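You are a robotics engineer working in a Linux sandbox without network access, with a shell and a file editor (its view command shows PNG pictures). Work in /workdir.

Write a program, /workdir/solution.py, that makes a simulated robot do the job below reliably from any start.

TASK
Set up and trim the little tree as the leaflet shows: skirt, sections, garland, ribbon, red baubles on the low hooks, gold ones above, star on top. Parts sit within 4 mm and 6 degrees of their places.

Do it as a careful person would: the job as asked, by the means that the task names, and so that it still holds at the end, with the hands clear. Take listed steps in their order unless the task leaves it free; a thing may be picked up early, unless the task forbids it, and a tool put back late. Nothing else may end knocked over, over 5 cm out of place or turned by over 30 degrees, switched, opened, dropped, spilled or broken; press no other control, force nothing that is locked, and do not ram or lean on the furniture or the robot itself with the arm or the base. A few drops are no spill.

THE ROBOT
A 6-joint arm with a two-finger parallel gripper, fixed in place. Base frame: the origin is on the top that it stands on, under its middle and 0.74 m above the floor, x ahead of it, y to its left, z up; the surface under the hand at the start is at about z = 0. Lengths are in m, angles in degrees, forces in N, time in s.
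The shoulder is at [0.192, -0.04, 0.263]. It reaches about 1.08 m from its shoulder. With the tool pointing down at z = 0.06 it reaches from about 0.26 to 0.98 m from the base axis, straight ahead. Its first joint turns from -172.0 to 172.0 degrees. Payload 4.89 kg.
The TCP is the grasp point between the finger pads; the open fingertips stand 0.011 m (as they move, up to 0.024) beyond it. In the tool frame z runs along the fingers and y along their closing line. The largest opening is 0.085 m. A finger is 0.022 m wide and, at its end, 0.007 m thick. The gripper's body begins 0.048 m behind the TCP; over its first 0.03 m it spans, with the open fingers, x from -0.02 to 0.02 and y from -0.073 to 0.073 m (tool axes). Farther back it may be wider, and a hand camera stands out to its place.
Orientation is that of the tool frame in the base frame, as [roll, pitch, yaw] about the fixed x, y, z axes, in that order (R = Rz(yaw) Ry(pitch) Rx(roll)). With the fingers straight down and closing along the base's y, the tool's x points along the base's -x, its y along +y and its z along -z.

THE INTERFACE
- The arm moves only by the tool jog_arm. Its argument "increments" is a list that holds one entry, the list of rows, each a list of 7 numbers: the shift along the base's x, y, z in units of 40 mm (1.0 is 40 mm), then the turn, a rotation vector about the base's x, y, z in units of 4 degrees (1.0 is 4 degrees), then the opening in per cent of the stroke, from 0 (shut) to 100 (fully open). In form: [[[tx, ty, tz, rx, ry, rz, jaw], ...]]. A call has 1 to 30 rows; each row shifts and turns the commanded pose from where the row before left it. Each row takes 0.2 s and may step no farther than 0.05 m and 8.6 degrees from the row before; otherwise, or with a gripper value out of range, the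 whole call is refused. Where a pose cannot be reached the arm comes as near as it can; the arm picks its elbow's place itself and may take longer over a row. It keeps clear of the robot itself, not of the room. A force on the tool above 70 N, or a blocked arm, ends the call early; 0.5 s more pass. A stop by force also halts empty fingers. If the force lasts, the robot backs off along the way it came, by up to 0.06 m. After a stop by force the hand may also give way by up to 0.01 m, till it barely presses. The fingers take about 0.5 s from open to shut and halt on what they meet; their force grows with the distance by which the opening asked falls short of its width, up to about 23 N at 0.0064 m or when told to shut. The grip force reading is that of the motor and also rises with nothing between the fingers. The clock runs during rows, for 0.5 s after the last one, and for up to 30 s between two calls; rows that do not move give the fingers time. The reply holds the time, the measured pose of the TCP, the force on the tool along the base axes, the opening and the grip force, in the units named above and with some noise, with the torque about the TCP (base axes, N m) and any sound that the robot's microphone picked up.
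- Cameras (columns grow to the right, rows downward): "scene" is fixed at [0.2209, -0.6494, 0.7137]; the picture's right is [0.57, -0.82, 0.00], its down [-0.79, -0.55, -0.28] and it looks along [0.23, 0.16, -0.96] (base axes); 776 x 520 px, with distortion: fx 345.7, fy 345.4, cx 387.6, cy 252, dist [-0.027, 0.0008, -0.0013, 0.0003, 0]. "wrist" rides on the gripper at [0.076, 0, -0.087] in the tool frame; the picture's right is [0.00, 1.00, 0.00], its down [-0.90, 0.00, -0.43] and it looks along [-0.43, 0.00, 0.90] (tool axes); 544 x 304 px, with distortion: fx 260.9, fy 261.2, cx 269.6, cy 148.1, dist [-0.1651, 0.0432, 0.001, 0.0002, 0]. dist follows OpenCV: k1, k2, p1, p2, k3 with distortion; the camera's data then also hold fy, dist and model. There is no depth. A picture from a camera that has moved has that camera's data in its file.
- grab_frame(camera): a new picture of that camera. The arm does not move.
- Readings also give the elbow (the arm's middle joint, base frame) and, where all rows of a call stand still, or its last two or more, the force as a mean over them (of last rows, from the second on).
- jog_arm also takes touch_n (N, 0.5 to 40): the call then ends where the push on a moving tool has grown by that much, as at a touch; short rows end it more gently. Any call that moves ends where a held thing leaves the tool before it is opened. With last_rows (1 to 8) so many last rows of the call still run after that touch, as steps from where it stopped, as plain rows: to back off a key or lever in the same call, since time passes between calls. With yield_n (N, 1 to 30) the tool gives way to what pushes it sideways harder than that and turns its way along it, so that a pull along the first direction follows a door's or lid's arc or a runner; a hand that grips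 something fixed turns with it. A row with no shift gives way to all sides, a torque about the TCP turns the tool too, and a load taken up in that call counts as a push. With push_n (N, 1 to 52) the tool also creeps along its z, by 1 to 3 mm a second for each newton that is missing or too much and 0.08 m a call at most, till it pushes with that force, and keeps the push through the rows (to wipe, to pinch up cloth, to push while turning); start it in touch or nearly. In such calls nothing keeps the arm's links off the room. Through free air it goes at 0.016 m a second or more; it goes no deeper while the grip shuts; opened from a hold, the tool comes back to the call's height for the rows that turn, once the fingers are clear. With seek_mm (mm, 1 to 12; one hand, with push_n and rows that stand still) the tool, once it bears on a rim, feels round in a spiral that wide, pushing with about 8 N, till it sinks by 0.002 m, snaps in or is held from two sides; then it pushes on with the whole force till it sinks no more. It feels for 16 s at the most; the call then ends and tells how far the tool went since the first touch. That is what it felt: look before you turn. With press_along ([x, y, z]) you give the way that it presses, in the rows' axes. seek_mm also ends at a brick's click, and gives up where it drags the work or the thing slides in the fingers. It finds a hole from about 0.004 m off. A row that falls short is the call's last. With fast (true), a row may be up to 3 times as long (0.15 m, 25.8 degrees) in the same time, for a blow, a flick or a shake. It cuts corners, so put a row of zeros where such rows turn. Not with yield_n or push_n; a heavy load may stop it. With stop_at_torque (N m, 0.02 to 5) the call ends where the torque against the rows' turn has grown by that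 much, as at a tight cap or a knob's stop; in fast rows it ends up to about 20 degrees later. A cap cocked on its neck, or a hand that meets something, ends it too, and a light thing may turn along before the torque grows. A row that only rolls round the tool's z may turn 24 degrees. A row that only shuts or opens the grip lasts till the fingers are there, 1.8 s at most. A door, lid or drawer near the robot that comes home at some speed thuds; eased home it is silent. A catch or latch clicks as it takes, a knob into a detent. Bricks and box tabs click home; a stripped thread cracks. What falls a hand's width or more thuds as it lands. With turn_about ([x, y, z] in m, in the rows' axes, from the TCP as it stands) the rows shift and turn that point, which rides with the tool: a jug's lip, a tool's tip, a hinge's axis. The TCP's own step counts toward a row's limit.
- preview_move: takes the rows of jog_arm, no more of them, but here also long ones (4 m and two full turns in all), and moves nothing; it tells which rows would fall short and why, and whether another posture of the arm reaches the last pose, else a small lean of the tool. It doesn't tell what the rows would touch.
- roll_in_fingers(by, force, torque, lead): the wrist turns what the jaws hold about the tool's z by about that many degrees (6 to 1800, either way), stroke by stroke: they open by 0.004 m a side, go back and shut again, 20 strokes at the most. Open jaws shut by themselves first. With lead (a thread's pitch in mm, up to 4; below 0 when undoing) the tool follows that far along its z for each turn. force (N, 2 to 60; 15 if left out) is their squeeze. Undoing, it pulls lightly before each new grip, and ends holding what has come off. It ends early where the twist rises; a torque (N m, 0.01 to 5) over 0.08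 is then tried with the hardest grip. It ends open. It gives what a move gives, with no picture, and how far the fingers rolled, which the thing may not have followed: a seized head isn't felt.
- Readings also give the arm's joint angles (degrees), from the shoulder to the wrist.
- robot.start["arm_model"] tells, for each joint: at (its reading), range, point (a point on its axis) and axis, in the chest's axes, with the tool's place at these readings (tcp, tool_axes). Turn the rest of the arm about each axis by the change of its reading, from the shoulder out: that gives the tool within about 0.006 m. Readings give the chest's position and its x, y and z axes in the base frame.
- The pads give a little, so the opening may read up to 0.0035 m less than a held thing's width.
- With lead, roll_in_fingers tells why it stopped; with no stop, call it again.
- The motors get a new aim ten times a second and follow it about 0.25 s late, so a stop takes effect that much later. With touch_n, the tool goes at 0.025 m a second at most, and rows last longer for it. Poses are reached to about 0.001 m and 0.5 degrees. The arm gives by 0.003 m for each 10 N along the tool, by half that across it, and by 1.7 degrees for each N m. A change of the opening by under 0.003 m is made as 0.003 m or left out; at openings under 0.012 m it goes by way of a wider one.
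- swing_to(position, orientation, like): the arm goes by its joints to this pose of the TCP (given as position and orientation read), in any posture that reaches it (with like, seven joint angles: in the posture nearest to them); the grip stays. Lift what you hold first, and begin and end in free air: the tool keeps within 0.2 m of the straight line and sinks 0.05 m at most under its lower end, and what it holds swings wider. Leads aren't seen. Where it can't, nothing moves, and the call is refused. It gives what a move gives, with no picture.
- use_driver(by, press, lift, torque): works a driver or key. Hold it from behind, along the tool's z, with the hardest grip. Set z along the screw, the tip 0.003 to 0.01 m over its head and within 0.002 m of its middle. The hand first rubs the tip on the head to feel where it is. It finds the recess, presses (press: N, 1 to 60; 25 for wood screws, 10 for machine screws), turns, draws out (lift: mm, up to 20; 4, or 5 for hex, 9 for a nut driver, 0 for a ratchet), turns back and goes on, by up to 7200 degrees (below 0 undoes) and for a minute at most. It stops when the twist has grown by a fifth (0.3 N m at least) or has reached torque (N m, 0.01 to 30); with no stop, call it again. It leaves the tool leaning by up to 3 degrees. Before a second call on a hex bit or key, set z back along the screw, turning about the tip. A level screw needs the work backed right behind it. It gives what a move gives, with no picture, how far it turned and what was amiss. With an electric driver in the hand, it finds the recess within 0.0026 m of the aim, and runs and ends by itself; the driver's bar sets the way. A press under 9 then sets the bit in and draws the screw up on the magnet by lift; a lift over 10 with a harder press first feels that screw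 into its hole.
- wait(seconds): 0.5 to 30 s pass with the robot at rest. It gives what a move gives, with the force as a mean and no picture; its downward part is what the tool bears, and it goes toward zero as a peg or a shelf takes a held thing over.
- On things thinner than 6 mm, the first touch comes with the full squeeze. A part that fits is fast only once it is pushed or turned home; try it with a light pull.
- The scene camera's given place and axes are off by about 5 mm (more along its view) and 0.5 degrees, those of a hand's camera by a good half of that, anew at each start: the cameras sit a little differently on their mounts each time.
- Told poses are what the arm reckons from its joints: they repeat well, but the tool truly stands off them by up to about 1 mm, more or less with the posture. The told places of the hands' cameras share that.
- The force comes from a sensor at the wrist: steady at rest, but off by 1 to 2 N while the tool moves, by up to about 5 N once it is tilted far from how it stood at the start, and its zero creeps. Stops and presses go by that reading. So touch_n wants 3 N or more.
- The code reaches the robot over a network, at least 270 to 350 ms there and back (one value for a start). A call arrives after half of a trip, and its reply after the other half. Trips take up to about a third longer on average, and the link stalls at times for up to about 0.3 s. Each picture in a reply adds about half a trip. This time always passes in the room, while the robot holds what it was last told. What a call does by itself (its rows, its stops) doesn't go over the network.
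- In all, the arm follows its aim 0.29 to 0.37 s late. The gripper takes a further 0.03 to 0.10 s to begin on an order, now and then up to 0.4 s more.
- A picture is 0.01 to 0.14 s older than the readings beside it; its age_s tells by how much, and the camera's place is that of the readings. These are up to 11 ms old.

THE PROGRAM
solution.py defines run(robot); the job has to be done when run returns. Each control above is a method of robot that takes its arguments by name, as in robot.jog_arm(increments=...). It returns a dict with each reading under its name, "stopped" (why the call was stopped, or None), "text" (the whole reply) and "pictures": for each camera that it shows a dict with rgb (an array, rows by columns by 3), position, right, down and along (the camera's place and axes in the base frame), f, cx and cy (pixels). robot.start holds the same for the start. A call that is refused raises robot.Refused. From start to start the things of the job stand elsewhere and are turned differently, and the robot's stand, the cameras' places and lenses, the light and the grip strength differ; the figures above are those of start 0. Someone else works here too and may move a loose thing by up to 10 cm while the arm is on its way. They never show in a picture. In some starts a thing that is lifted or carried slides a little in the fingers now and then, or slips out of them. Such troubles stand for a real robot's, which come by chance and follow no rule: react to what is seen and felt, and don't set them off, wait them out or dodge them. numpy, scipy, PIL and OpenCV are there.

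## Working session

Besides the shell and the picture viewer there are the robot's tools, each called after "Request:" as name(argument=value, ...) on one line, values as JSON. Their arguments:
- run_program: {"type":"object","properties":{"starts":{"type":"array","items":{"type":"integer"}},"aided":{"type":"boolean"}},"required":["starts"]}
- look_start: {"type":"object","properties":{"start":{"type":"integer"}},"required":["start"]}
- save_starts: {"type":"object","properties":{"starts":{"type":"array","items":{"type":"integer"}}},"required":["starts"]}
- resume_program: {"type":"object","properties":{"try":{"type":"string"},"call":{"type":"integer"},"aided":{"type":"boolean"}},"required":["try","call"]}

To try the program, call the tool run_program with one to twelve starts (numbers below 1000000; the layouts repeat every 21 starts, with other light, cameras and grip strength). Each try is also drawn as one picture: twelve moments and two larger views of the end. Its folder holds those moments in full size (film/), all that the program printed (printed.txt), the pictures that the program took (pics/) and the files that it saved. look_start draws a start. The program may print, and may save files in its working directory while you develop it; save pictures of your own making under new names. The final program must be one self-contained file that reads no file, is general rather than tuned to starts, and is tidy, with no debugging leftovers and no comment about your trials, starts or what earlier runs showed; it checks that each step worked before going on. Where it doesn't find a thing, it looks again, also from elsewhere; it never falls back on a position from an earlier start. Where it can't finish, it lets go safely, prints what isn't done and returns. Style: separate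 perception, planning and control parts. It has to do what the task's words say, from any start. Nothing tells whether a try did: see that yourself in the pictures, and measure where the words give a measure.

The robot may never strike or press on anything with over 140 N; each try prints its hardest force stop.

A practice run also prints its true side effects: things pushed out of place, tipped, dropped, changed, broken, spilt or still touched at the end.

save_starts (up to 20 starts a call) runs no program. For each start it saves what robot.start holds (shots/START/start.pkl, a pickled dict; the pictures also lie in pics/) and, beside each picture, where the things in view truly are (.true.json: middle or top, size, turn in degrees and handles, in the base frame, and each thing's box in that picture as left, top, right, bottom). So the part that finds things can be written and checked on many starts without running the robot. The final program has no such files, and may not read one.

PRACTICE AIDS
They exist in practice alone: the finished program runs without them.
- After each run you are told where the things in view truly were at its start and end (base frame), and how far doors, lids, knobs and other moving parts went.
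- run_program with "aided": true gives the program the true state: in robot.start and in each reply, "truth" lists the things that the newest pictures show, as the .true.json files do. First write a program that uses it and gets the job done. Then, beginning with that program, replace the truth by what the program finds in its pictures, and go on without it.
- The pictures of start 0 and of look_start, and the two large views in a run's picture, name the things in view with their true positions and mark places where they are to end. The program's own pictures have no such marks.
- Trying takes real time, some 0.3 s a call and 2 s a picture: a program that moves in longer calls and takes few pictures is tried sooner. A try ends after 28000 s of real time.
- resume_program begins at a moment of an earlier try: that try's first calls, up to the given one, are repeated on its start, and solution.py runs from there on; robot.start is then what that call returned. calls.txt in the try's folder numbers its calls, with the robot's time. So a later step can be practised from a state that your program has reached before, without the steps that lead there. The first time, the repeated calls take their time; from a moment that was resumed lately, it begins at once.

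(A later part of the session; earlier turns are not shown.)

View /workdir/view/a.png

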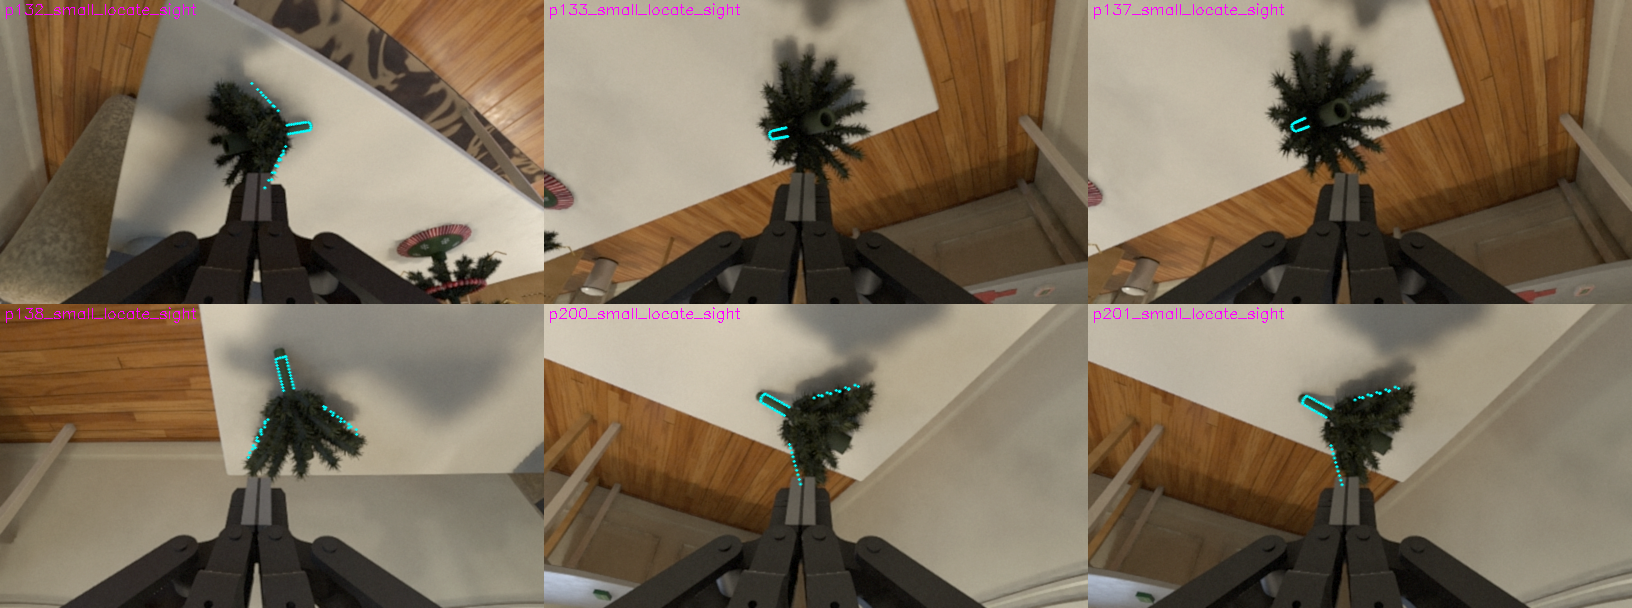

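```bash
cd /workdir && wc -l src/*.py && cat dev/mk.sh && cat dev/x.py && cat /tmp/d.py && cat dev/drop.py && ls runs | tail -5
```

```text
    18 src/00_head.py
   270 src/10_geom.py
   230 src/20_view.py
   108 src/22_outlines.py
   222 src/24_find.py
    37 src/26_leaflet.py
   181 src/28_scene.py
   313 src/30_plan.py
   289 src/35_grips.py
    92 src/40_arm.py
   308 src/50_worker.py
   274 src/55_job.py
  2342 total
#!/bin/bash
cd /workdir; cat src/*.py "$@" > solution.py; python3 -m py_compile solution.py

# ---- dev instrumentation ----
import pickle, sys, time, traceback
_log=open('log.txt','w')
def log(*a): _log.write(' '.join(map(str,a))+'\n'); _log.flush()
_print=print
def print(*a): log('PRINT',*a); _print(*a)
np.set_printoptions(precision=4,suppress=True,linewidth=220)
ZC={'large':0.0465,'middle':0.0435,'small':0.0495,'garland':0.005,'red':0.028,'gold':0.028,'skirt':0.022,'ribbon':0.009,'star':0.039,'stand':0.047}
class D: n=0; job=None; truth=[]; seen={}; final={}
def _err(kind,frame):
    if kind in ('fallen star','distant star'): kind='star'
    if kind in ('fallen ball','distant ball','loop') and D.truth:
        c=frame(0.028*UP); t=min([t for t in D.truth if 'mini' in t['name']] or D.truth,key=lambda t:np.linalg.norm(t['centre']-c))
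        return 'err %.0f %.0f %.0f tilt %.0f/%.0f'%(*(1000*(c-t['centre'])),frame.tilt,t['tilt'])
    if kind not in ZC or not D.truth: return ''
    c=frame(ZC[kind]*UP); T=sorted([t for t in D.truth if kind in t['name'].split()],key=lambda t:np.linalg.norm(t['centre']-c))
    if not T: return 'unseen'
    t=T[0]; return 'err %.0f %.0f %.0f y%.0f tilt %.0f/%.0f'%(*(1000*(c-t['centre'])),wrap(frame.yaw-t['yaw'],KINDS[kind].period or 1e-9),frame.tilt,t['tilt'])
def _picture(self):
    r=self.robot.grab_frame(camera='wrist'); d=dict(r['pictures']['wrist']); l=self.reading; j=D.job
    st=[f.name for f in traceback.extract_stack() if f.name not in ('_picture','look','look_at','look_from','look_round','close_up','<listcomp>','<genexpr>','<lambda>','wrapped')][-2:]
    D.truth=r.get('truth') or []
    d.update(truth=D.truth,tcp=l['position'],ori=l['orientation'],gap=l['finger_gap'],held=(j.grip.held.p,j.grip.held.R) if j.carried else None,carried=j.carried and j.carried.name,
        mount=(j.camera.mount.p,j.camera.mount.R),white=j.camera.white,tray=j.scene.tray and (j.scene.tray.p,j.scene.tray.R),
        parts={n:(p.kind,p.frame and p.frame.p,p.frame and p.frame.R,p.fitted) for n,p in j.scene.parts.items()})
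    D.n+=1; tag=f'p{D.n:03d}_{D.cur}_'+'_'.join(st); pickle.dump(d,open(tag+'.pkl','wb')); log('  #',tag,'t',l['t'],'hand',np.round(self.pose.p,3),np.round(hand_angles(self.pose)))
    for t in D.truth:
        if 'bauble' in t['name']: continue
        o=D.seen.get(t['name']); c=np.array([*t['centre'],t['yaw']]); D.seen[t['name']]=c
        if o is not None and (np.linalg.norm((o-c)[:3])>0.0025 or abs(wrap((o-c)[3]))>2.5) and D.cur not in t['name']: log('   !! MOVED',tag,t['name'],np.round((c-o)*[1e3,1e3,1e3,1]),t.get('tilt'))
    for t in D.truth:
        if 'bauble' in t['name'] and t['centre'][2]>0.045 and D.cur in ('star','final'): D.final[(t['name'],round(t['centre'][0],2),round(t['centre'][1],2))]=t['tilt']
    return r['pictures']['wrist']
Arm.picture=_picture; D.cur='survey'
def _wrap(owner,name,after=None,before=None):
    f=owner[name] if isinstance(owner,dict) else getattr(owner,name)
    def wrapped(*a,**k):
        if before: before(*a,**k)
        r=f(*a,**k)
        if after: after(r,*a,**k)
        return r
    if isinstance(owner,dict): owner[name]=wrapped
    else: setattr(owner,name,wrapped)
G=globals()
def _conv(r,fix,kind):
    if fix is None: log('     fix',kind,'None'); return
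    key=(id(fix),fix.hits)
    if D.__dict__.get('last')==key: return
    D.last=key; inhand=D.job.carried is not None and D.job.carried.kind==kind
    f=D.job.arm.pose@fix.frame if inhand else fix.frame
    ch=''
    if inhand: d=D.job.grip.hand@fix.frame; ch='change %s %s'%(np.round(1000*d.p,1),np.round(Rotation.from_matrix(d.R).as_rotvec(degrees=True),1))
    log('     fix',kind,'OK' if r else '!!NO','%.2f/%.0f'%(fix.share,fix.sought),np.round(f.p,4),'yaw %.1f tilt %.1f'%(f.yaw,f.tilt),_err(kind,f),ch)
_wrap(G,'convincing',_conv)
_wrap(G,'calibrate',lambda r,s:log('mount',D.job.camera.mount.p,Rotation.from_matrix(D.job.camera.mount.R).as_rotvec(degrees=True),'share %.2f'%r,_err('stand',s[0][0].frame)))
_wrap(G,'find_leaflet',lambda r,v:log('leaflet',r and (r.p,r.yaw)))
_wrap(G,'measure_hanging',lambda r,v,k,h:log('     hung %.2f'%r.share,np.round(1000*(h.inverse()@r.frame)([0,0,0.014])-[0,0,14],1),'lat %.1f'%np.degrees((h.inverse()@r.frame).R[0,2]),_err(k,r.frame)))
def _cur(name): D.cur=name.split()[0]; log('==',name,'t',D.job.arm.reading['t'],'cpu %.0f'%time.process_time())
_wrap(Job,'fit',before=lambda s,k:_cur(k)); _wrap(Job,'stand_back',before=lambda s:_cur('final')); _wrap(Job,'shift',before=lambda s,p,e:log('NOTE shift',p.name))
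_wrap(Job,'ring_offset',lambda r,s,p:log('   ring off',np.round(1000*r,1)))
_wrap(Worker,'push',before=lambda s,p,d,l:log('NOTE push',D.cur,'%.1f'%(1000*l)))
_wrap(Worker,'check_hold',before=lambda s:s.carried and s.arm.gap<EMPTY_GAP and log('NOTE slip at',s.arm.pose.p,'from',s.origin.p))
_wrap(Worker,'choose_grip',lambda r,s,p,*a:log('   grip',p.name,'None') if r is None else log('   grip',p.name,np.round(hand_angles(r[0].hand)),'world',np.round(hand_angles(p.frame@r[0].hand))))
def _jog(r,s,poses,**o):
    l=s.reading
    if not r or o: log('     jog',o,'t',l['t'],l['position'],'left',np.round(1000*(poses[-1].p-s.pose.p),1),'F',l['wrist_force'],'gap',l['finger_gap'],str(l['stopped'])[:70])
_wrap(Arm,'jog',_jog)
_wrap(Arm,'can_follow',lambda r,s,p,*a: r or log('     !! preview refused',np.round(p[-1].p,3)))
_wrap(Job,'__init__',lambda r,s,robot:setattr(D,'job',s))
_run=run
def run(robot):
    try: _run(robot)
    except Exception: log(traceback.format_exc()); raise
    finally: log('FINAL bauble tilts',list(D.final.values())); log('END t',D.job.arm.reading['t'],'cpu %.0f'%time.process_time())
_wrap(G,'measure_lean',lambda r,v,k,h:log('NOTE lean' if abs(r)>3 else '     lean','%.1f'%r,_err(k,h)))
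_wrap(Arm,'grip',lambda r,s,o: o==0 and log('     shut to',s.gap))
BAD=3; EARLY=0; LATE=True
def DROPS(rng): return ['skirt','large','garland','middle','ribbon','small']
Job.ORDER=Job.ORDER[:7]
# ---- dev: injected drops (while moving, from a low height) ----
class DR: todo=None; rng=None
class Stop(Exception): pass
def thin(w):
    out=[w[0]]
    for a,b in zip(w[1:],w[2:]):
        if np.linalg.norm(b.p-out[-1].p)>0.037 or np.degrees(Rotation.from_matrix(b.R@out[-1].R.T).magnitude())>8.2: out.append(a)
    return out[1:]
def _bring_drop(s,entries):
    if DR.rng is None:
        DR.rng=np.random.default_rng(int(abs(s.scene.parts['stand'].frame.p[0]*1e7))); DR.todo=DROPS(DR.rng); log('NOTE drops',DR.todo)
    k=s.carried.kind
    if k not in DR.todo or any(f.name=='shift' for f in traceback.extract_stack()) or not entries or (k in BAUBLES and DR.rng.random()<0.4 and sum(p.fitted for p in s.scene.of_kind(k))<3): return
    way=s.way_to(placing_poses(entries[0],s.grip)[0])
    if not way: return
    way=thin([s.arm.aim]+way); P=np.array([(p@s.grip.held).p for p in way]); rel=Relief(s.scene.others(s.carried),s.scene.tray)
    ok=np.flatnonzero((P[:,2]-rel(P)<0.16)&(np.arange(len(P))<len(P)-3)&(np.arange(len(P))>0))
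    if DR.rng.random()<EARLY: ok=ok[ok<10]
    elif LATE: ok=ok[-4:]
    if not len(ok): return
    DR.todo.remove(k); i=int(DR.rng.choice(ok)); a=s.arm
    if i>20: s.go(way[:i-10]); way=way[i-10:]; P=P[i-10:]; i=10
    rows=a.rows(way[:i+3])
    rows=[[*r[:3],*(np.array(r[3:6])*min(1,2.1/(1e-9+np.linalg.norm(r[3:6])))).tolist(),r[6]] for r in rows]
    for r in rows[i:]: r[6]=100*(a.gap+0.015)/STROKE
    log('NOTE drop',s.carried.name,i,P[i],'tree',s.tree.p[:2])
    a.reading=a.robot.jog_arm(increments=[rows]); a.rest(); a.reckon(); a.grip(0); s.check_hold()
_wrap(Worker,'carry',before=_bring_drop)
_print2=print
def print(*a):
    _print2(*a)
    if 'slipped' not in a[0] and 'Trouble' in a[0]:
        DR.bad=getattr(DR,'bad',0)+1
        if DR.bad>=BAD: raise Stop()
_run2=run
def run(robot):
    with suppress(Stop): _run2(robot)
045_start109
045_start110
045_start111
046_start112
046_start113
```

```bash
cd /workdir && cat src/00_head.py src/10_geom.py src/20_view.py
```

```text
"""Sets up and trims the little tree in the leaflet's order.

The file has four parts: the geometry of the robot and the kit, perception (wrist camera),
planning (reach and clearance) and control (the arm and the steps of the job).
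Lengths are in metres and angles in degrees, in the base frame unless stated otherwise.
"""
from collections import Counter
from contextlib import suppress
from copy import copy
from dataclasses import dataclass, field, replace
from functools import cache, reduce
from itertools import compress, islice, product

import cv2
import numpy as np
from scipy import ndimage
from scipy.spatial.transform import Rotation, Slerp


# ======================================================================================
# Geometry
# ======================================================================================

UP = np.array([0.0, 0.0, 1.0])


def heading(angle):
    """Level unit vector(s) at this angle from the x axis."""
    a = np.radians(angle)
    return np.stack([np.cos(a), np.sin(a), np.zeros_like(a)], -1)


def bearing(v):
    return float(np.degrees(np.arctan2(v[1], v[0])))


def wrap(angle, period=360.0):
    return (angle + period / 2) % period - period / 2


def unit(v):
    return v / np.linalg.norm(v, axis=-1, keepdims=True)


def spin(angle):
    """Rotation about the vertical."""
    return np.column_stack([heading(angle), heading(angle + 90), UP])


def turn(vector):
    """Rotation given as a vector in degrees."""
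    return Rotation.from_rotvec(vector, degrees=True).as_matrix()


@dataclass(frozen=True)
class Frame:
    """A rigid placement. A part's frame has its origin at its foot and z along its axis."""
    p: np.ndarray
    R: np.ndarray = field(default_factory=lambda: np.eye(3))

    def __call__(self, points):
        return np.asarray(points, float) @ self.R.T + self.p

    def __matmul__(self, other):
        return Frame(self(other.p), self.R @ other.R)

    def inverse(self):
        return Frame(-self.R.T @ self.p, self.R.T)

    def shifted(self, by):
        return Frame(self.p + by, self.R)

    def raised(self, by):
        return self.shifted(by * UP)

    def backed(self, by):
        return self.shifted(-by * self.R[:, 2])

    @property
    def yaw(self):
        return bearing(self.R[:, 0])

    @property
    def tilt(self):
        return float(np.degrees(np.arccos(np.clip(self.R[2, 2], -1, 1))))

    @property
    def on_table(self):
        return self.tilt < 0.1 and abs(self.p[2]) < 2e-4


def upright(p, yaw=0.0):
    return Frame(np.array(p, float), spin(yaw))


def turned(R):
    return Frame(np.zeros(3), R)


def stacked(frames):
    return np.array([f.p for f in frames]), np.array([f.R for f in frames])


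def all_round(count):
    """Directions spread evenly over the sphere."""
    k = np.arange(count)
    z = 1 - (2 * k + 1) / count
    return np.sqrt(1 - z * z)[:, None] * heading(137.5 * k) + z[:, None] * UP


def hand_turns(yaw, lean, roll):
    return Rotation.from_euler("ZYX", np.stack([yaw, lean, roll + 180.0], -1), degrees=True).as_matrix()


def hand_pose(p, yaw, lean=0.0, roll=0.0):
    """The hand with its camera towards yaw. It leans to the camera's side if lean > 0; roll is about its x."""
    return Frame(np.array(p, float), hand_turns(yaw, lean, roll))


def hand_angles(pose):
    """Yaw, lean and roll as hand_pose takes them."""
    lean = float(np.degrees(np.arcsin(np.clip(-pose.R[2, 0], -1, 1))))
    rest = hand_pose(pose.p, pose.yaw, lean).R.T @ pose.R
    return pose.yaw, lean, float(np.degrees(np.arctan2(rest[2, 1], rest[1, 1])))


# --- The robot ---

SHOULDER = np.array([0.06, 0.0, 0.263])          # on the first joint's axis
UPPER_ARM, FOREARM, WRIST_OFFSET, WRIST_LINK, TOOL_LENGTH = 0.425, 0.392, 0.134, 0.1, 0.242
JOINT_LOW = np.array([-154.0, -94.0, 10.0, -64.0, 18.0, -177.0])
JOINT_HIGH = np.array([64.0, 109.0, 160.0, 269.0, 150.0, 177.0])
MAST = np.array([-0.0875, -0.1667])
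PLATE = upright([0.013, -0.04, 0.0845]), np.array([0.1395, 0.177, 0.0185])       # that the arm stands on: middle and half size
COLUMN = np.array([[*SHOULDER[:2], z, 0.075] for z in (0.12, 0.17, 0.22, 0.28)])
STROKE, EMPTY_GAP = 0.085, 0.0008
CAMERA_AT = np.array([0.076, 0.0, -0.087])       # in the tool frame
CAMERA_LOOKS = np.array([-0.43, 0.0, 0.903])
CAMERA_SLANT = 25.5
WORK_LOW, WORK_HIGH = np.array([-0.1, -1.15]), np.array([0.7, 0.25])     # the part of the table top that is searched


def fingertip(gap):
    """How far the fingertips stand beyond the TCP at this opening."""
    return float(np.sqrt(0.057 ** 2 - (gap / 2 - 0.0052) ** 2) - 0.0327)


def finger_blocks(gap):
    """The corners, in the tool frame, of blocks that cover what the wrist camera sees of the fingers."""
    g, tip = gap / 2, fingertip(gap)
    pad = [(x, g + y, tip - z) for x in (-0.011, 0.011) for y, z in ((0, 0), (0.007, 0), (0, 0.038), (0.014, 0.038), (0.013, 0.012))]
    knuckle = [(x, g + y, tip - z) for x in (-0.019, 0.019) for y, z in ((0.001, 0.038), (0.013, 0.036), (0.001, 0.052), (0.013, 0.052))]
    knuckle += [(x, y, -0.062) for x in (-0.019, 0.019) for y in (0.007, 0.02)]
    lever = [(x, y, z) for x in (-0.014, 0.014) for y, z in ((g + 0.007, tip - 0.037), (g + 0.029, tip - 0.041), (0.07, -0.066 - 0.25 * g), (g + 0.007, -0.07))]
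    return [np.array(block) * [1, side, 1] for block in (pad, knuckle, lever) for side in (-1, 1)]


# --- The kit ---

@dataclass(frozen=True)
class Kind:
    """outline: strokes (r0, z0, r1, z1, half thickness) revolved about the part's axis."""
    outline: tuple
    seat: float = 0.0          # height of its foot on the finished tree
    sleeve: float = 0.0        # how far it slides on to the part below
    middle: float = 0.0        # height of its middle
    period: float = 0.0        # the turn about its axis after which it looks the same; 0 if round
    hook: float = 0.0          # radius of the hooks' notches

    @property
    def radius(self):
        return max(max(r0, r1) + thick for r0, _, r1, _, thick in self.outline)


KINDS = {
    "stand": Kind(((0.048, 0.004, 0.015, 0.018, 0.004), (0, 0.02, 0, 0.06, 0.0095), (0, 0.06, 0, 0.088, 0.0063))),
    "skirt": Kind(((0.082, 0.002, 0.018, 0.024, 0.003), (0.014, 0.026, 0.014, 0.041, 0.003)), 0.001, 0.07, 0.012),
    "large": Kind(((0.012, 0.045, 0.104, 0.008, 0.007), (0, 0.005, 0, 0.064, 0.0097),
                   (0, 0.06, 0, 0.092, 0.0063)), 0.0705, 0.025, 0.02, 90.0, 0.120),
    "garland": Kind(((0.064, 0.005, 0.064, 0.005, 0.005),), 0.104, 0.0, 0.005),
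    "middle": Kind(((0.012, 0.039, 0.079, 0.008, 0.007), (0, 0.005, 0, 0.058, 0.0097),
                    (0, 0.06, 0, 0.086, 0.0063)), 0.1447, 0.025, 0.02, 90.0, 0.095),
    "ribbon": Kind(((0.050, 0.001, 0.044, 0.017, 0.0015),), 0.174, 0.0, 0.009),
    "small": Kind(((0.008, 0.05, 0.052, 0.008, 0.007), (0, 0.005, 0, 0.099, 0.005)), 0.2125, 0.025, 0.02, 360 / 13),
    "red": Kind(((0, 0.014, 0, 0.014, 0.014),), middle=0.014, period=180.0),
    "gold": Kind(((0, 0.014, 0, 0.014, 0.014),), middle=0.014, period=180.0),
    "star": Kind(((0, 0.009, 0, 0.02, 0.009), (0, 0.03, 0, 0.06, 0.006)), 0.294, 0.022, 0.048, 180.0),
}
SECTIONS, RINGS, BAUBLES = ("large", "middle", "small"), ("garland", "ribbon"), ("red", "gold")
TRINKETS = BAUBLES + ("star",)
TIER = {"red": "large", "gold": "middle"}
RING_UNDER = {"middle": "garland", "small": "ribbon"}
HOOK_NOTCH_Z, HOOK_TIP_OUT, HOOK_TIP_Z = 0.0042, 0.014, 0.0145
BALL_RADIUS, LOOP_Z, LOOP_RADIUS = 0.014, 0.044, 0.011
BAUBLE_LYING = Frame(BALL_RADIUS * UP, turn([104, 0, 0])) @ Frame(-BALL_RADIUS * UP)
SMALL_TIPPED = Frame(0.031 * UP, turn([0, -120, 0])) @ Frame(-0.0495 * UP)
RIBBON_SLOPE = 22.0
RIBBON_INVERTED = Frame(0.018 * UP, turn([180, 0, 0]))
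RING_RIM = {"garland": (0.069, 0.003), "ribbon": (0.0489, 0.007)}      # radius and height at which a fingertip can push it
STAR_FACE = Frame(0.048 * UP, turn([0, -90, 0]) @ turn([90, 0, 0]))        # at its centre, with x along the top point
STAR_FACET = np.array([0.030 * heading(0.0), 0.0143 * heading(36.0), 0.007 * UP])      # tip, inner corner and bulge, in that frame
SLEEVE_RADIUS, SLEEVE_LENGTH = 0.0088, 0.022
STAR_LYING = Frame(np.array([0.0, 0.0, 0.009]), turn([94, 0, 0]))
TRAY_HALF = np.array([0.12, 0.048, 0.005])
POCKETS = [np.array([x, y, 0.006]) for y in (-0.023, 0.023) for x in (-0.092, -0.046, 0.0, 0.046)]      # red, then gold
TRAY_STAR = np.array([0.096, 0.0, 0.010])
LEAFLET_WIDTH, LEAFLET_HEIGHT, LEAFLET_LEAN = 0.42, 0.31, 30.0


@dataclass(eq=False)
class Part:
    name: str
    kind: str
    frame: Frame = None        # None while it is not known where it is
    seat: Frame = None         # its place in the tray's frame, while it is there
    hook: int = None           # the hook that it hangs on
    fitted: bool = False
    astray: bool = False       # it may be some way off its frame, and lie in any way

    @property
    def shape(self):
        return KINDS[self.kind]

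    @property
    def middle(self):
        return self.frame(self.shape.middle * UP)


def hook_notch(section, k):
    """The notch of a section's hook, and the level direction in which the hook points."""
    return section.frame(section.shape.hook * heading(90 * k) + HOOK_NOTCH_Z * UP), heading(section.frame.yaw + 90 * k)


def hung_frame(section, k):
    """A bauble on a hook, with its y pointing inwards."""
    notch, out = hook_notch(section, k)
    return upright(notch - (LOOP_Z + 0.0085) * UP, bearing(out) + 90)


def free_pockets(baubles):
    return [pocket for pocket in POCKETS if not any(np.allclose(part.seat.p, pocket) for part in baubles)]


@cache
def part_extras(kind):
    """Spheres round those features of a part that are not round about its axis."""
    shape = KINDS[kind]
    if shape.hook:
        wire = ((-0.008, 0.007), (0, HOOK_NOTCH_Z), (HOOK_TIP_OUT / 2, 0.0094), (HOOK_TIP_OUT, HOOK_TIP_Z))
        return [(*((shape.hook + out) * heading(a) + z * UP), 0.003) for a in (0, 90, 180, 270) for out, z in wire]
    if kind in BAUBLES:
        wire = [(LOOP_RADIUS * np.cos(a), 0, LOOP_Z + LOOP_RADIUS * np.sin(a), 0.002) for a in np.arange(8) * np.pi / 4]
        return wire + [(0, 0, LOOP_Z, 0.005)]
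    if kind == "star":
        return [(*STAR_FACE(r * heading(a)), thick) for a in range(0, 360, 72) for r, thick in ((0.028, 0.002), (0.017, 0.005))]
    return []


@cache
def part_spheres(kind):
    """Spheres in a part's own frame that cover it."""
    spheres = []
    for (r0, z0, r1, z1, thick), t in product(KINDS[kind].outline, (0.0, 0.5, 1.0)):
        r, z = r0 + t * (r1 - r0), z0 + t * (z1 - z0)
        spheres += [(*(r * heading(a) + z * UP), thick) for a in np.linspace(0, 360, 1 + int(r * 200), False)]
    return np.array(spheres + part_extras(kind))


class Relief:
    """The height of whatever is uppermost on the table."""
    CELL = 0.003

    def __init__(self, parts, tray):
        axes = [np.arange(low, high, self.CELL) for low, high in zip(WORK_LOW, WORK_HIGH)]
        points = np.stack(np.meshgrid(*axes, 0.0, indexing="ij"), -1)[:, :, 0]
        self.top = np.zeros(points.shape[:2])
        if tray is not None:
            self.top[np.all(np.abs(tray.inverse()(points)) < TRAY_HALF, -1)] = 2 * TRAY_HALF[2]
        for part in parts:
            r = np.linalg.norm((points - part.frame.p)[..., :2], axis=-1)
            for r0, z0, r1, z1, thick in part.shape.outline:
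                t = np.clip((r - r0) / (r1 - r0), 0, 1) if r1 != r0 else 1.0
                height = (part.frame.p[2] + z0 + t * (z1 - z0) + thick) * (np.abs(r - r0 - t * (r1 - r0)) < thick + 0.002)
                self.top = np.maximum(self.top, height)

    def __call__(self, points):
        cells = np.clip(np.round((points[..., :2] - WORK_LOW) / self.CELL).astype(int), 0, np.subtract(self.top.shape, 1))
        return self.top[cells[..., 0], cells[..., 1]]


# ======================================================================================
# Perception
# ======================================================================================

DARK, LIGHT, RED, GOLD = range(4)        # the colour cues of a picture


@dataclass
class Camera:
    """What is known of the wrist camera beyond its data: how it sits on its mount, and its colour cast."""
    mount: Frame = Frame(np.zeros(3))
    white: np.ndarray = None


@dataclass(frozen=True)
class Outline:
    """Points of a thing, in its own frame, at which pictures show an edge or a wire."""
    points: np.ndarray
    tangents: np.ndarray
    inward: np.ndarray     # towards the coloured side; zero where that is on the tangent's left
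    blunt: np.ndarray      # sine of half the angle between the faces that meet there
    radius: np.ndarray     # of the rounded body about the point
    cue: np.ndarray
    wire: np.ndarray       # true where the body is seen as one thin line

    def __add__(self, other):
        return Outline(*map(np.concatenate, zip(vars(self).values(), vars(other).values())))

    def __getitem__(self, which):
        return Outline(*(column[which] for column in vars(self).values()))

    def moved(self, frame):
        return replace(self, points=frame(self.points), tangents=self.tangents @ frame.R.T, inward=self.inward @ frame.R.T)


def edge(points, tangents, cue, radius=0.0, inward=np.zeros(3), blunt=0.0, wire=False):
    points, tangents, inward = np.broadcast_arrays(np.asarray(points, float), unit(np.asarray(tangents, float)), inward)
    inward = unit(inward - np.sum(inward * tangents, 1, keepdims=True) * tangents) if inward.any() else inward
    return Outline(points, tangents, inward, *(np.full(len(points), v) for v in (blunt, radius, cue, wire)))


def line(a, b, count, cue, **options):
    return edge(np.linspace(a, b, 2 * count + 1)[1::2], np.subtract(b, a), cue, **options)


def circle(r, z, count, cue, inward=(0.0, 0.0), **options):
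    """A level circle; inward is given as radius and height."""
    around = np.linspace(0, 360, count, endpoint=False)
    return edge(r * heading(around) + z * UP, heading(around + 90), cue,
                inward=inward[0] * heading(around) + inward[1] * UP, **options)


def both_sides(outline):
    return outline + replace(outline, tangents=-outline.tangents)


def ball(centre, radius, count, cue):
    return edge([centre], all_round(count), cue, radius)


def around(outline, count):
    """An outline repeated evenly about the vertical."""
    return reduce(Outline.__add__, [outline.moved(turned(spin(360 * k / count))) for k in range(count)])


class View:
    """One picture of the wrist camera."""
    CONTRAST = 0.1         # of a cue across an edge that counts as seen

    def __init__(self, picture, hand, gap, camera):
        self.data, self.hand, self.gap, self.camera = picture, hand, gap, camera
        self.told = Frame(np.array(picture["position"], float),
                          np.column_stack([picture[axis] for axis in ("right", "down", "along")]))
        self.rgb = cv2.GaussianBlur(picture["rgb"].astype(np.float32), (0, 0), 0.6)
        if camera.white is None:
            camera.white = self.table_colour()
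        r, g, b = np.moveaxis(self.rgb / camera.white.astype(np.float32), 2, 0)
        light = 0.5 * np.log(r + 60)
        gold = 1.4 * (np.minimum(1.5 * g - 0.5 * r, 2.2 * r - 1.2 * g) - b - 3) / (g + b + 45)
        self.cues = np.stack([-light, light, (r - g) / (r + g + 30), np.maximum(gold, -0.05)])
        self.cues[:, self.finger_mask(gap)] = np.nan

    @property
    def eye(self):
        return self.told @ self.camera.mount

    def table_colour(self):
        """The hue of the pale, unclipped pixels, most of which show the table."""
        pixels = self.rgb.reshape(-1, 3)
        pale = pixels[(pixels.min(1) > 0.6 * pixels.max(1)) & (pixels.max(1) < 248) & (pixels.min(1) > 90)]
        return np.median(pale / pale.mean(1, keepdims=True), 0) if len(pale) > 500 else np.ones(3)

    def finger_mask(self, gap):
        mask = np.zeros(self.rgb.shape[:2], np.uint8)
        for corners in finger_blocks(gap):
            points = (self.eye.inverse() @ self.hand)(corners)
            cv2.fillConvexPoly(mask, cv2.convexHull(np.round(self.pixels(points)).astype(np.int32)), 1)
        return cv2.dilate(mask, np.ones((3, 3), np.uint8)) > 0

    def without(self, parts):
        """The same view with the balls of these baubles blanked out."""
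        mask = np.zeros(self.rgb.shape[:2], np.uint8)
        for part in parts:
            points = self.eye.inverse()(part.middle + (BALL_RADIUS + 0.002) * all_round(60))
            if points[:, 2].min() > 0.02:
                cv2.fillConvexPoly(mask, cv2.convexHull(np.round(self.pixels(points)).astype(np.int32)), 1)
        view = copy(self)
        view.cues = np.where(mask, np.nan, self.cues)
        return view

    def pixels(self, points):
        """Where points, given in the camera's frame, appear."""
        data = self.data
        k1, k2, p1, p2, k3 = data.get("dist", np.zeros(5))
        depth = np.maximum(points[..., 2], 1e-3)
        x, y = points[..., 0] / depth, points[..., 1] / depth
        r2 = np.minimum(x * x + y * y, 3.0)
        scale = 1 + r2 * (k1 + r2 * (k2 + r2 * k3))
        u = x * scale + 2 * p1 * x * y + p2 * (r2 + 2 * x * x)
        v = y * scale + 2 * p2 * x * y + p1 * (r2 + 2 * y * y)
        return np.stack([data["f"] * u + data["cx"], data.get("fy", data["f"]) * v + data["cy"]], -1)

    def rays(self, pixels):
        """The directions, in the base frame, in which these pixels look."""
        points = np.column_stack([np.zeros((len(pixels), 2)), np.ones(len(pixels))])
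        for _ in range(20):
            points[:, :2] += (pixels - self.pixels(points)) / self.data["f"]
        return unit(points) @ self.eye.R.T

    def sample(self, cue, pixels):
        """Cue values at these pixels; NaN outside the picture and on the fingers."""
        where = [np.broadcast_to(cue, pixels.shape[:-1]), pixels[..., 1], pixels[..., 0]]
        return ndimage.map_coordinates(self.cues, where, order=1, cval=np.nan)

    def contour(self, outline, p, R):
        """For placements in the camera's frame: the contour's points, their pixels, and the outward pixels per metre."""
        back = np.swapaxes(R, -1, -2)
        points = outline.points @ back + p[..., None, :]
        out = np.cross(outline.tangents @ back, points)
        out /= np.linalg.norm(out, axis=-1, keepdims=True) + 1e-12
        facing = np.sum(out * (outline.inward @ back), -1)
        out[facing > 0] *= -1
        points = points + out * np.where(outline.wire, 0, outline.radius)[:, None]
        pixels = self.pixels(points)
        outward = (self.pixels(points + 1e-4 * out) - pixels) / 1e-4 + 1e-9
        pixels[np.abs(facing) < outline.blunt] = -1e4
        return points, pixels, outward

    def contrast(self, outline, pixels, outward, span, shifts):
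        """How well the picture shows each point, compared across span pixels, at these shifts outwards."""
        normals = unit(outward)[..., None, :]
        centres = pixels[..., None, :] + shifts[:, None] * normals
        half_width = (np.linalg.norm(outward, axis=-1) * outline.radius * outline.wire)[..., None]
        across = (half_width + np.asarray(span)[..., None])[..., None] * normals
        inner, outer = (self.sample(outline.cue[:, None], centres + side * across) for side in (-1, 1))
        if not outline.wire.any():
            return inner - outer
        ridge = self.sample(outline.cue[:, None], centres) - np.maximum(inner, outer)
        return np.where(outline.wire[:, None], ridge / np.clip(half_width / 2.5, 0.3, 1), inner - outer)

    def scores(self, outline, p, R, slack):
        """For many placements that may be off by slack: the summed likeness of the points in view, and their number."""
        eye = self.eye
        _, pixels, outward = self.contour(outline, (p - eye.p) @ eye.R, eye.R.T @ R)
        shifts = np.array([-1.2, 0.0, 1.2] if np.any(outline.wire & (outline.radius < 0.002)) else [0.0])
        contrast = self.contrast(outline, pixels, outward, 1.5 + slack * np.linalg.norm(outward, axis=-1), shifts).max(-1)
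        return np.nansum(np.clip(contrast / (2 * self.CONTRAST), -0.5, 1), -1), np.isfinite(contrast).sum(-1)

    def edges(self, outline, frame, reach):
        """Seeks each point's edge across the contour of a thing placed in the camera's frame, within reach pixels."""
        points, pixels, outward = self.contour(outline, frame.p, frame.R)
        shifts = np.arange(-1.5 * reach - 1, 1.5 * reach + 1.1, 0.5)
        contrast = self.contrast(outline, pixels, outward, 1.5, shifts)
        in_view = np.isfinite(contrast[:, np.abs(shifts) <= 1.5]).all(1)
        before, peak, after = contrast[:, :-2], contrast[:, 1:-1], contrast[:, 2:]
        merit = np.where((peak > before) & (peak >= after), peak, 0) * np.exp(-0.5 * (shifts[1:-1] / reach) ** 2)
        best = np.arange(len(points)), merit.argmax(1)
        found = in_view & (merit[best] > 0)
        before, peak, after = before[best][found], peak[best][found], after[best][found]
        shift = shifts[1:-1][best[1]][found] + 0.25 * (after - before) / (2 * peak - before - after)
        normals = unit(outward[found])
        return Edges(frame.inverse()(points[found]), pixels[found] + shift[:, None] * normals, normals,
                     np.tanh(np.maximum(peak / self.CONTRAST - 0.3, 0) / 1.5),
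                     (np.eye(4)[outline.cue] * ~outline.wire[:, None])[found], int(in_view.sum()))


@dataclass(frozen=True)
class Edges:
    points: np.ndarray     # in the thing's frame
    pixels: np.ndarray     # where their edges were found
    normals: np.ndarray
    weights: np.ndarray
    bleeds: np.ndarray     # marks the cue whose bleeding across edges shifts them
    sought: int


def adjust(sightings, placements, doubt, reach, start=0.0):
    """Fits outlines to pictures.

    sightings are pairs of view and outline; placements(x) gives the frame of each in its camera.
    doubt tells how far each unknown may be from zero. Returns the unknowns, and for each sighting
    how many points were found in their places and how many were in view.
    """
    n, bleeding = len(doubt), 0.5
    x = np.append(start / doubt, np.zeros(4))

    def misses(x):
        return np.concatenate([np.sum((view.pixels(frame(e.points)) - e.pixels) * e.normals, 1) + e.bleeds @ x[n:] * bleeding
                               for (view, _), frame, e in zip(sightings, placements(x[:n] * doubt), edges)])

    for reach in np.append(np.geomspace(max(reach, 1.5), 1.5, 4), 1.5):
        edges = [view.edges(outline, frame, reach) for (view, outline), frame in zip(sightings, placements(x[:n] * doubt))]
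        miss, strength = misses(x), np.concatenate([e.weights for e in edges])
        slope = np.column_stack([(misses(x + 0.01 * axis) - miss) / 0.01 for axis in np.eye(len(x))])
        step = np.zeros(len(x))
        for scale in np.geomspace(reach, reach / 3, 5):
            weight = 2 * strength / (1 + ((miss + slope @ step) / scale) ** 2) ** 2
            normal = slope.T @ (weight[:, None] * slope) + np.eye(len(x))
            step = -np.linalg.solve(normal, slope.T @ (weight * miss) + x)
        x = x + step
    hits = np.split(strength * (np.abs(miss + slope @ step) < 1.2), np.cumsum([len(e.weights) for e in edges])[:-1])
    counts = np.array([(hit.sum(), e.sought) for hit, e in zip(hits, edges)])
    return x[:n] * doubt, counts


def nudge(x):
    """A small displacement: three shifts and three turns."""
    return Frame(np.array(x[:3], float), turn(x[3:]))
```

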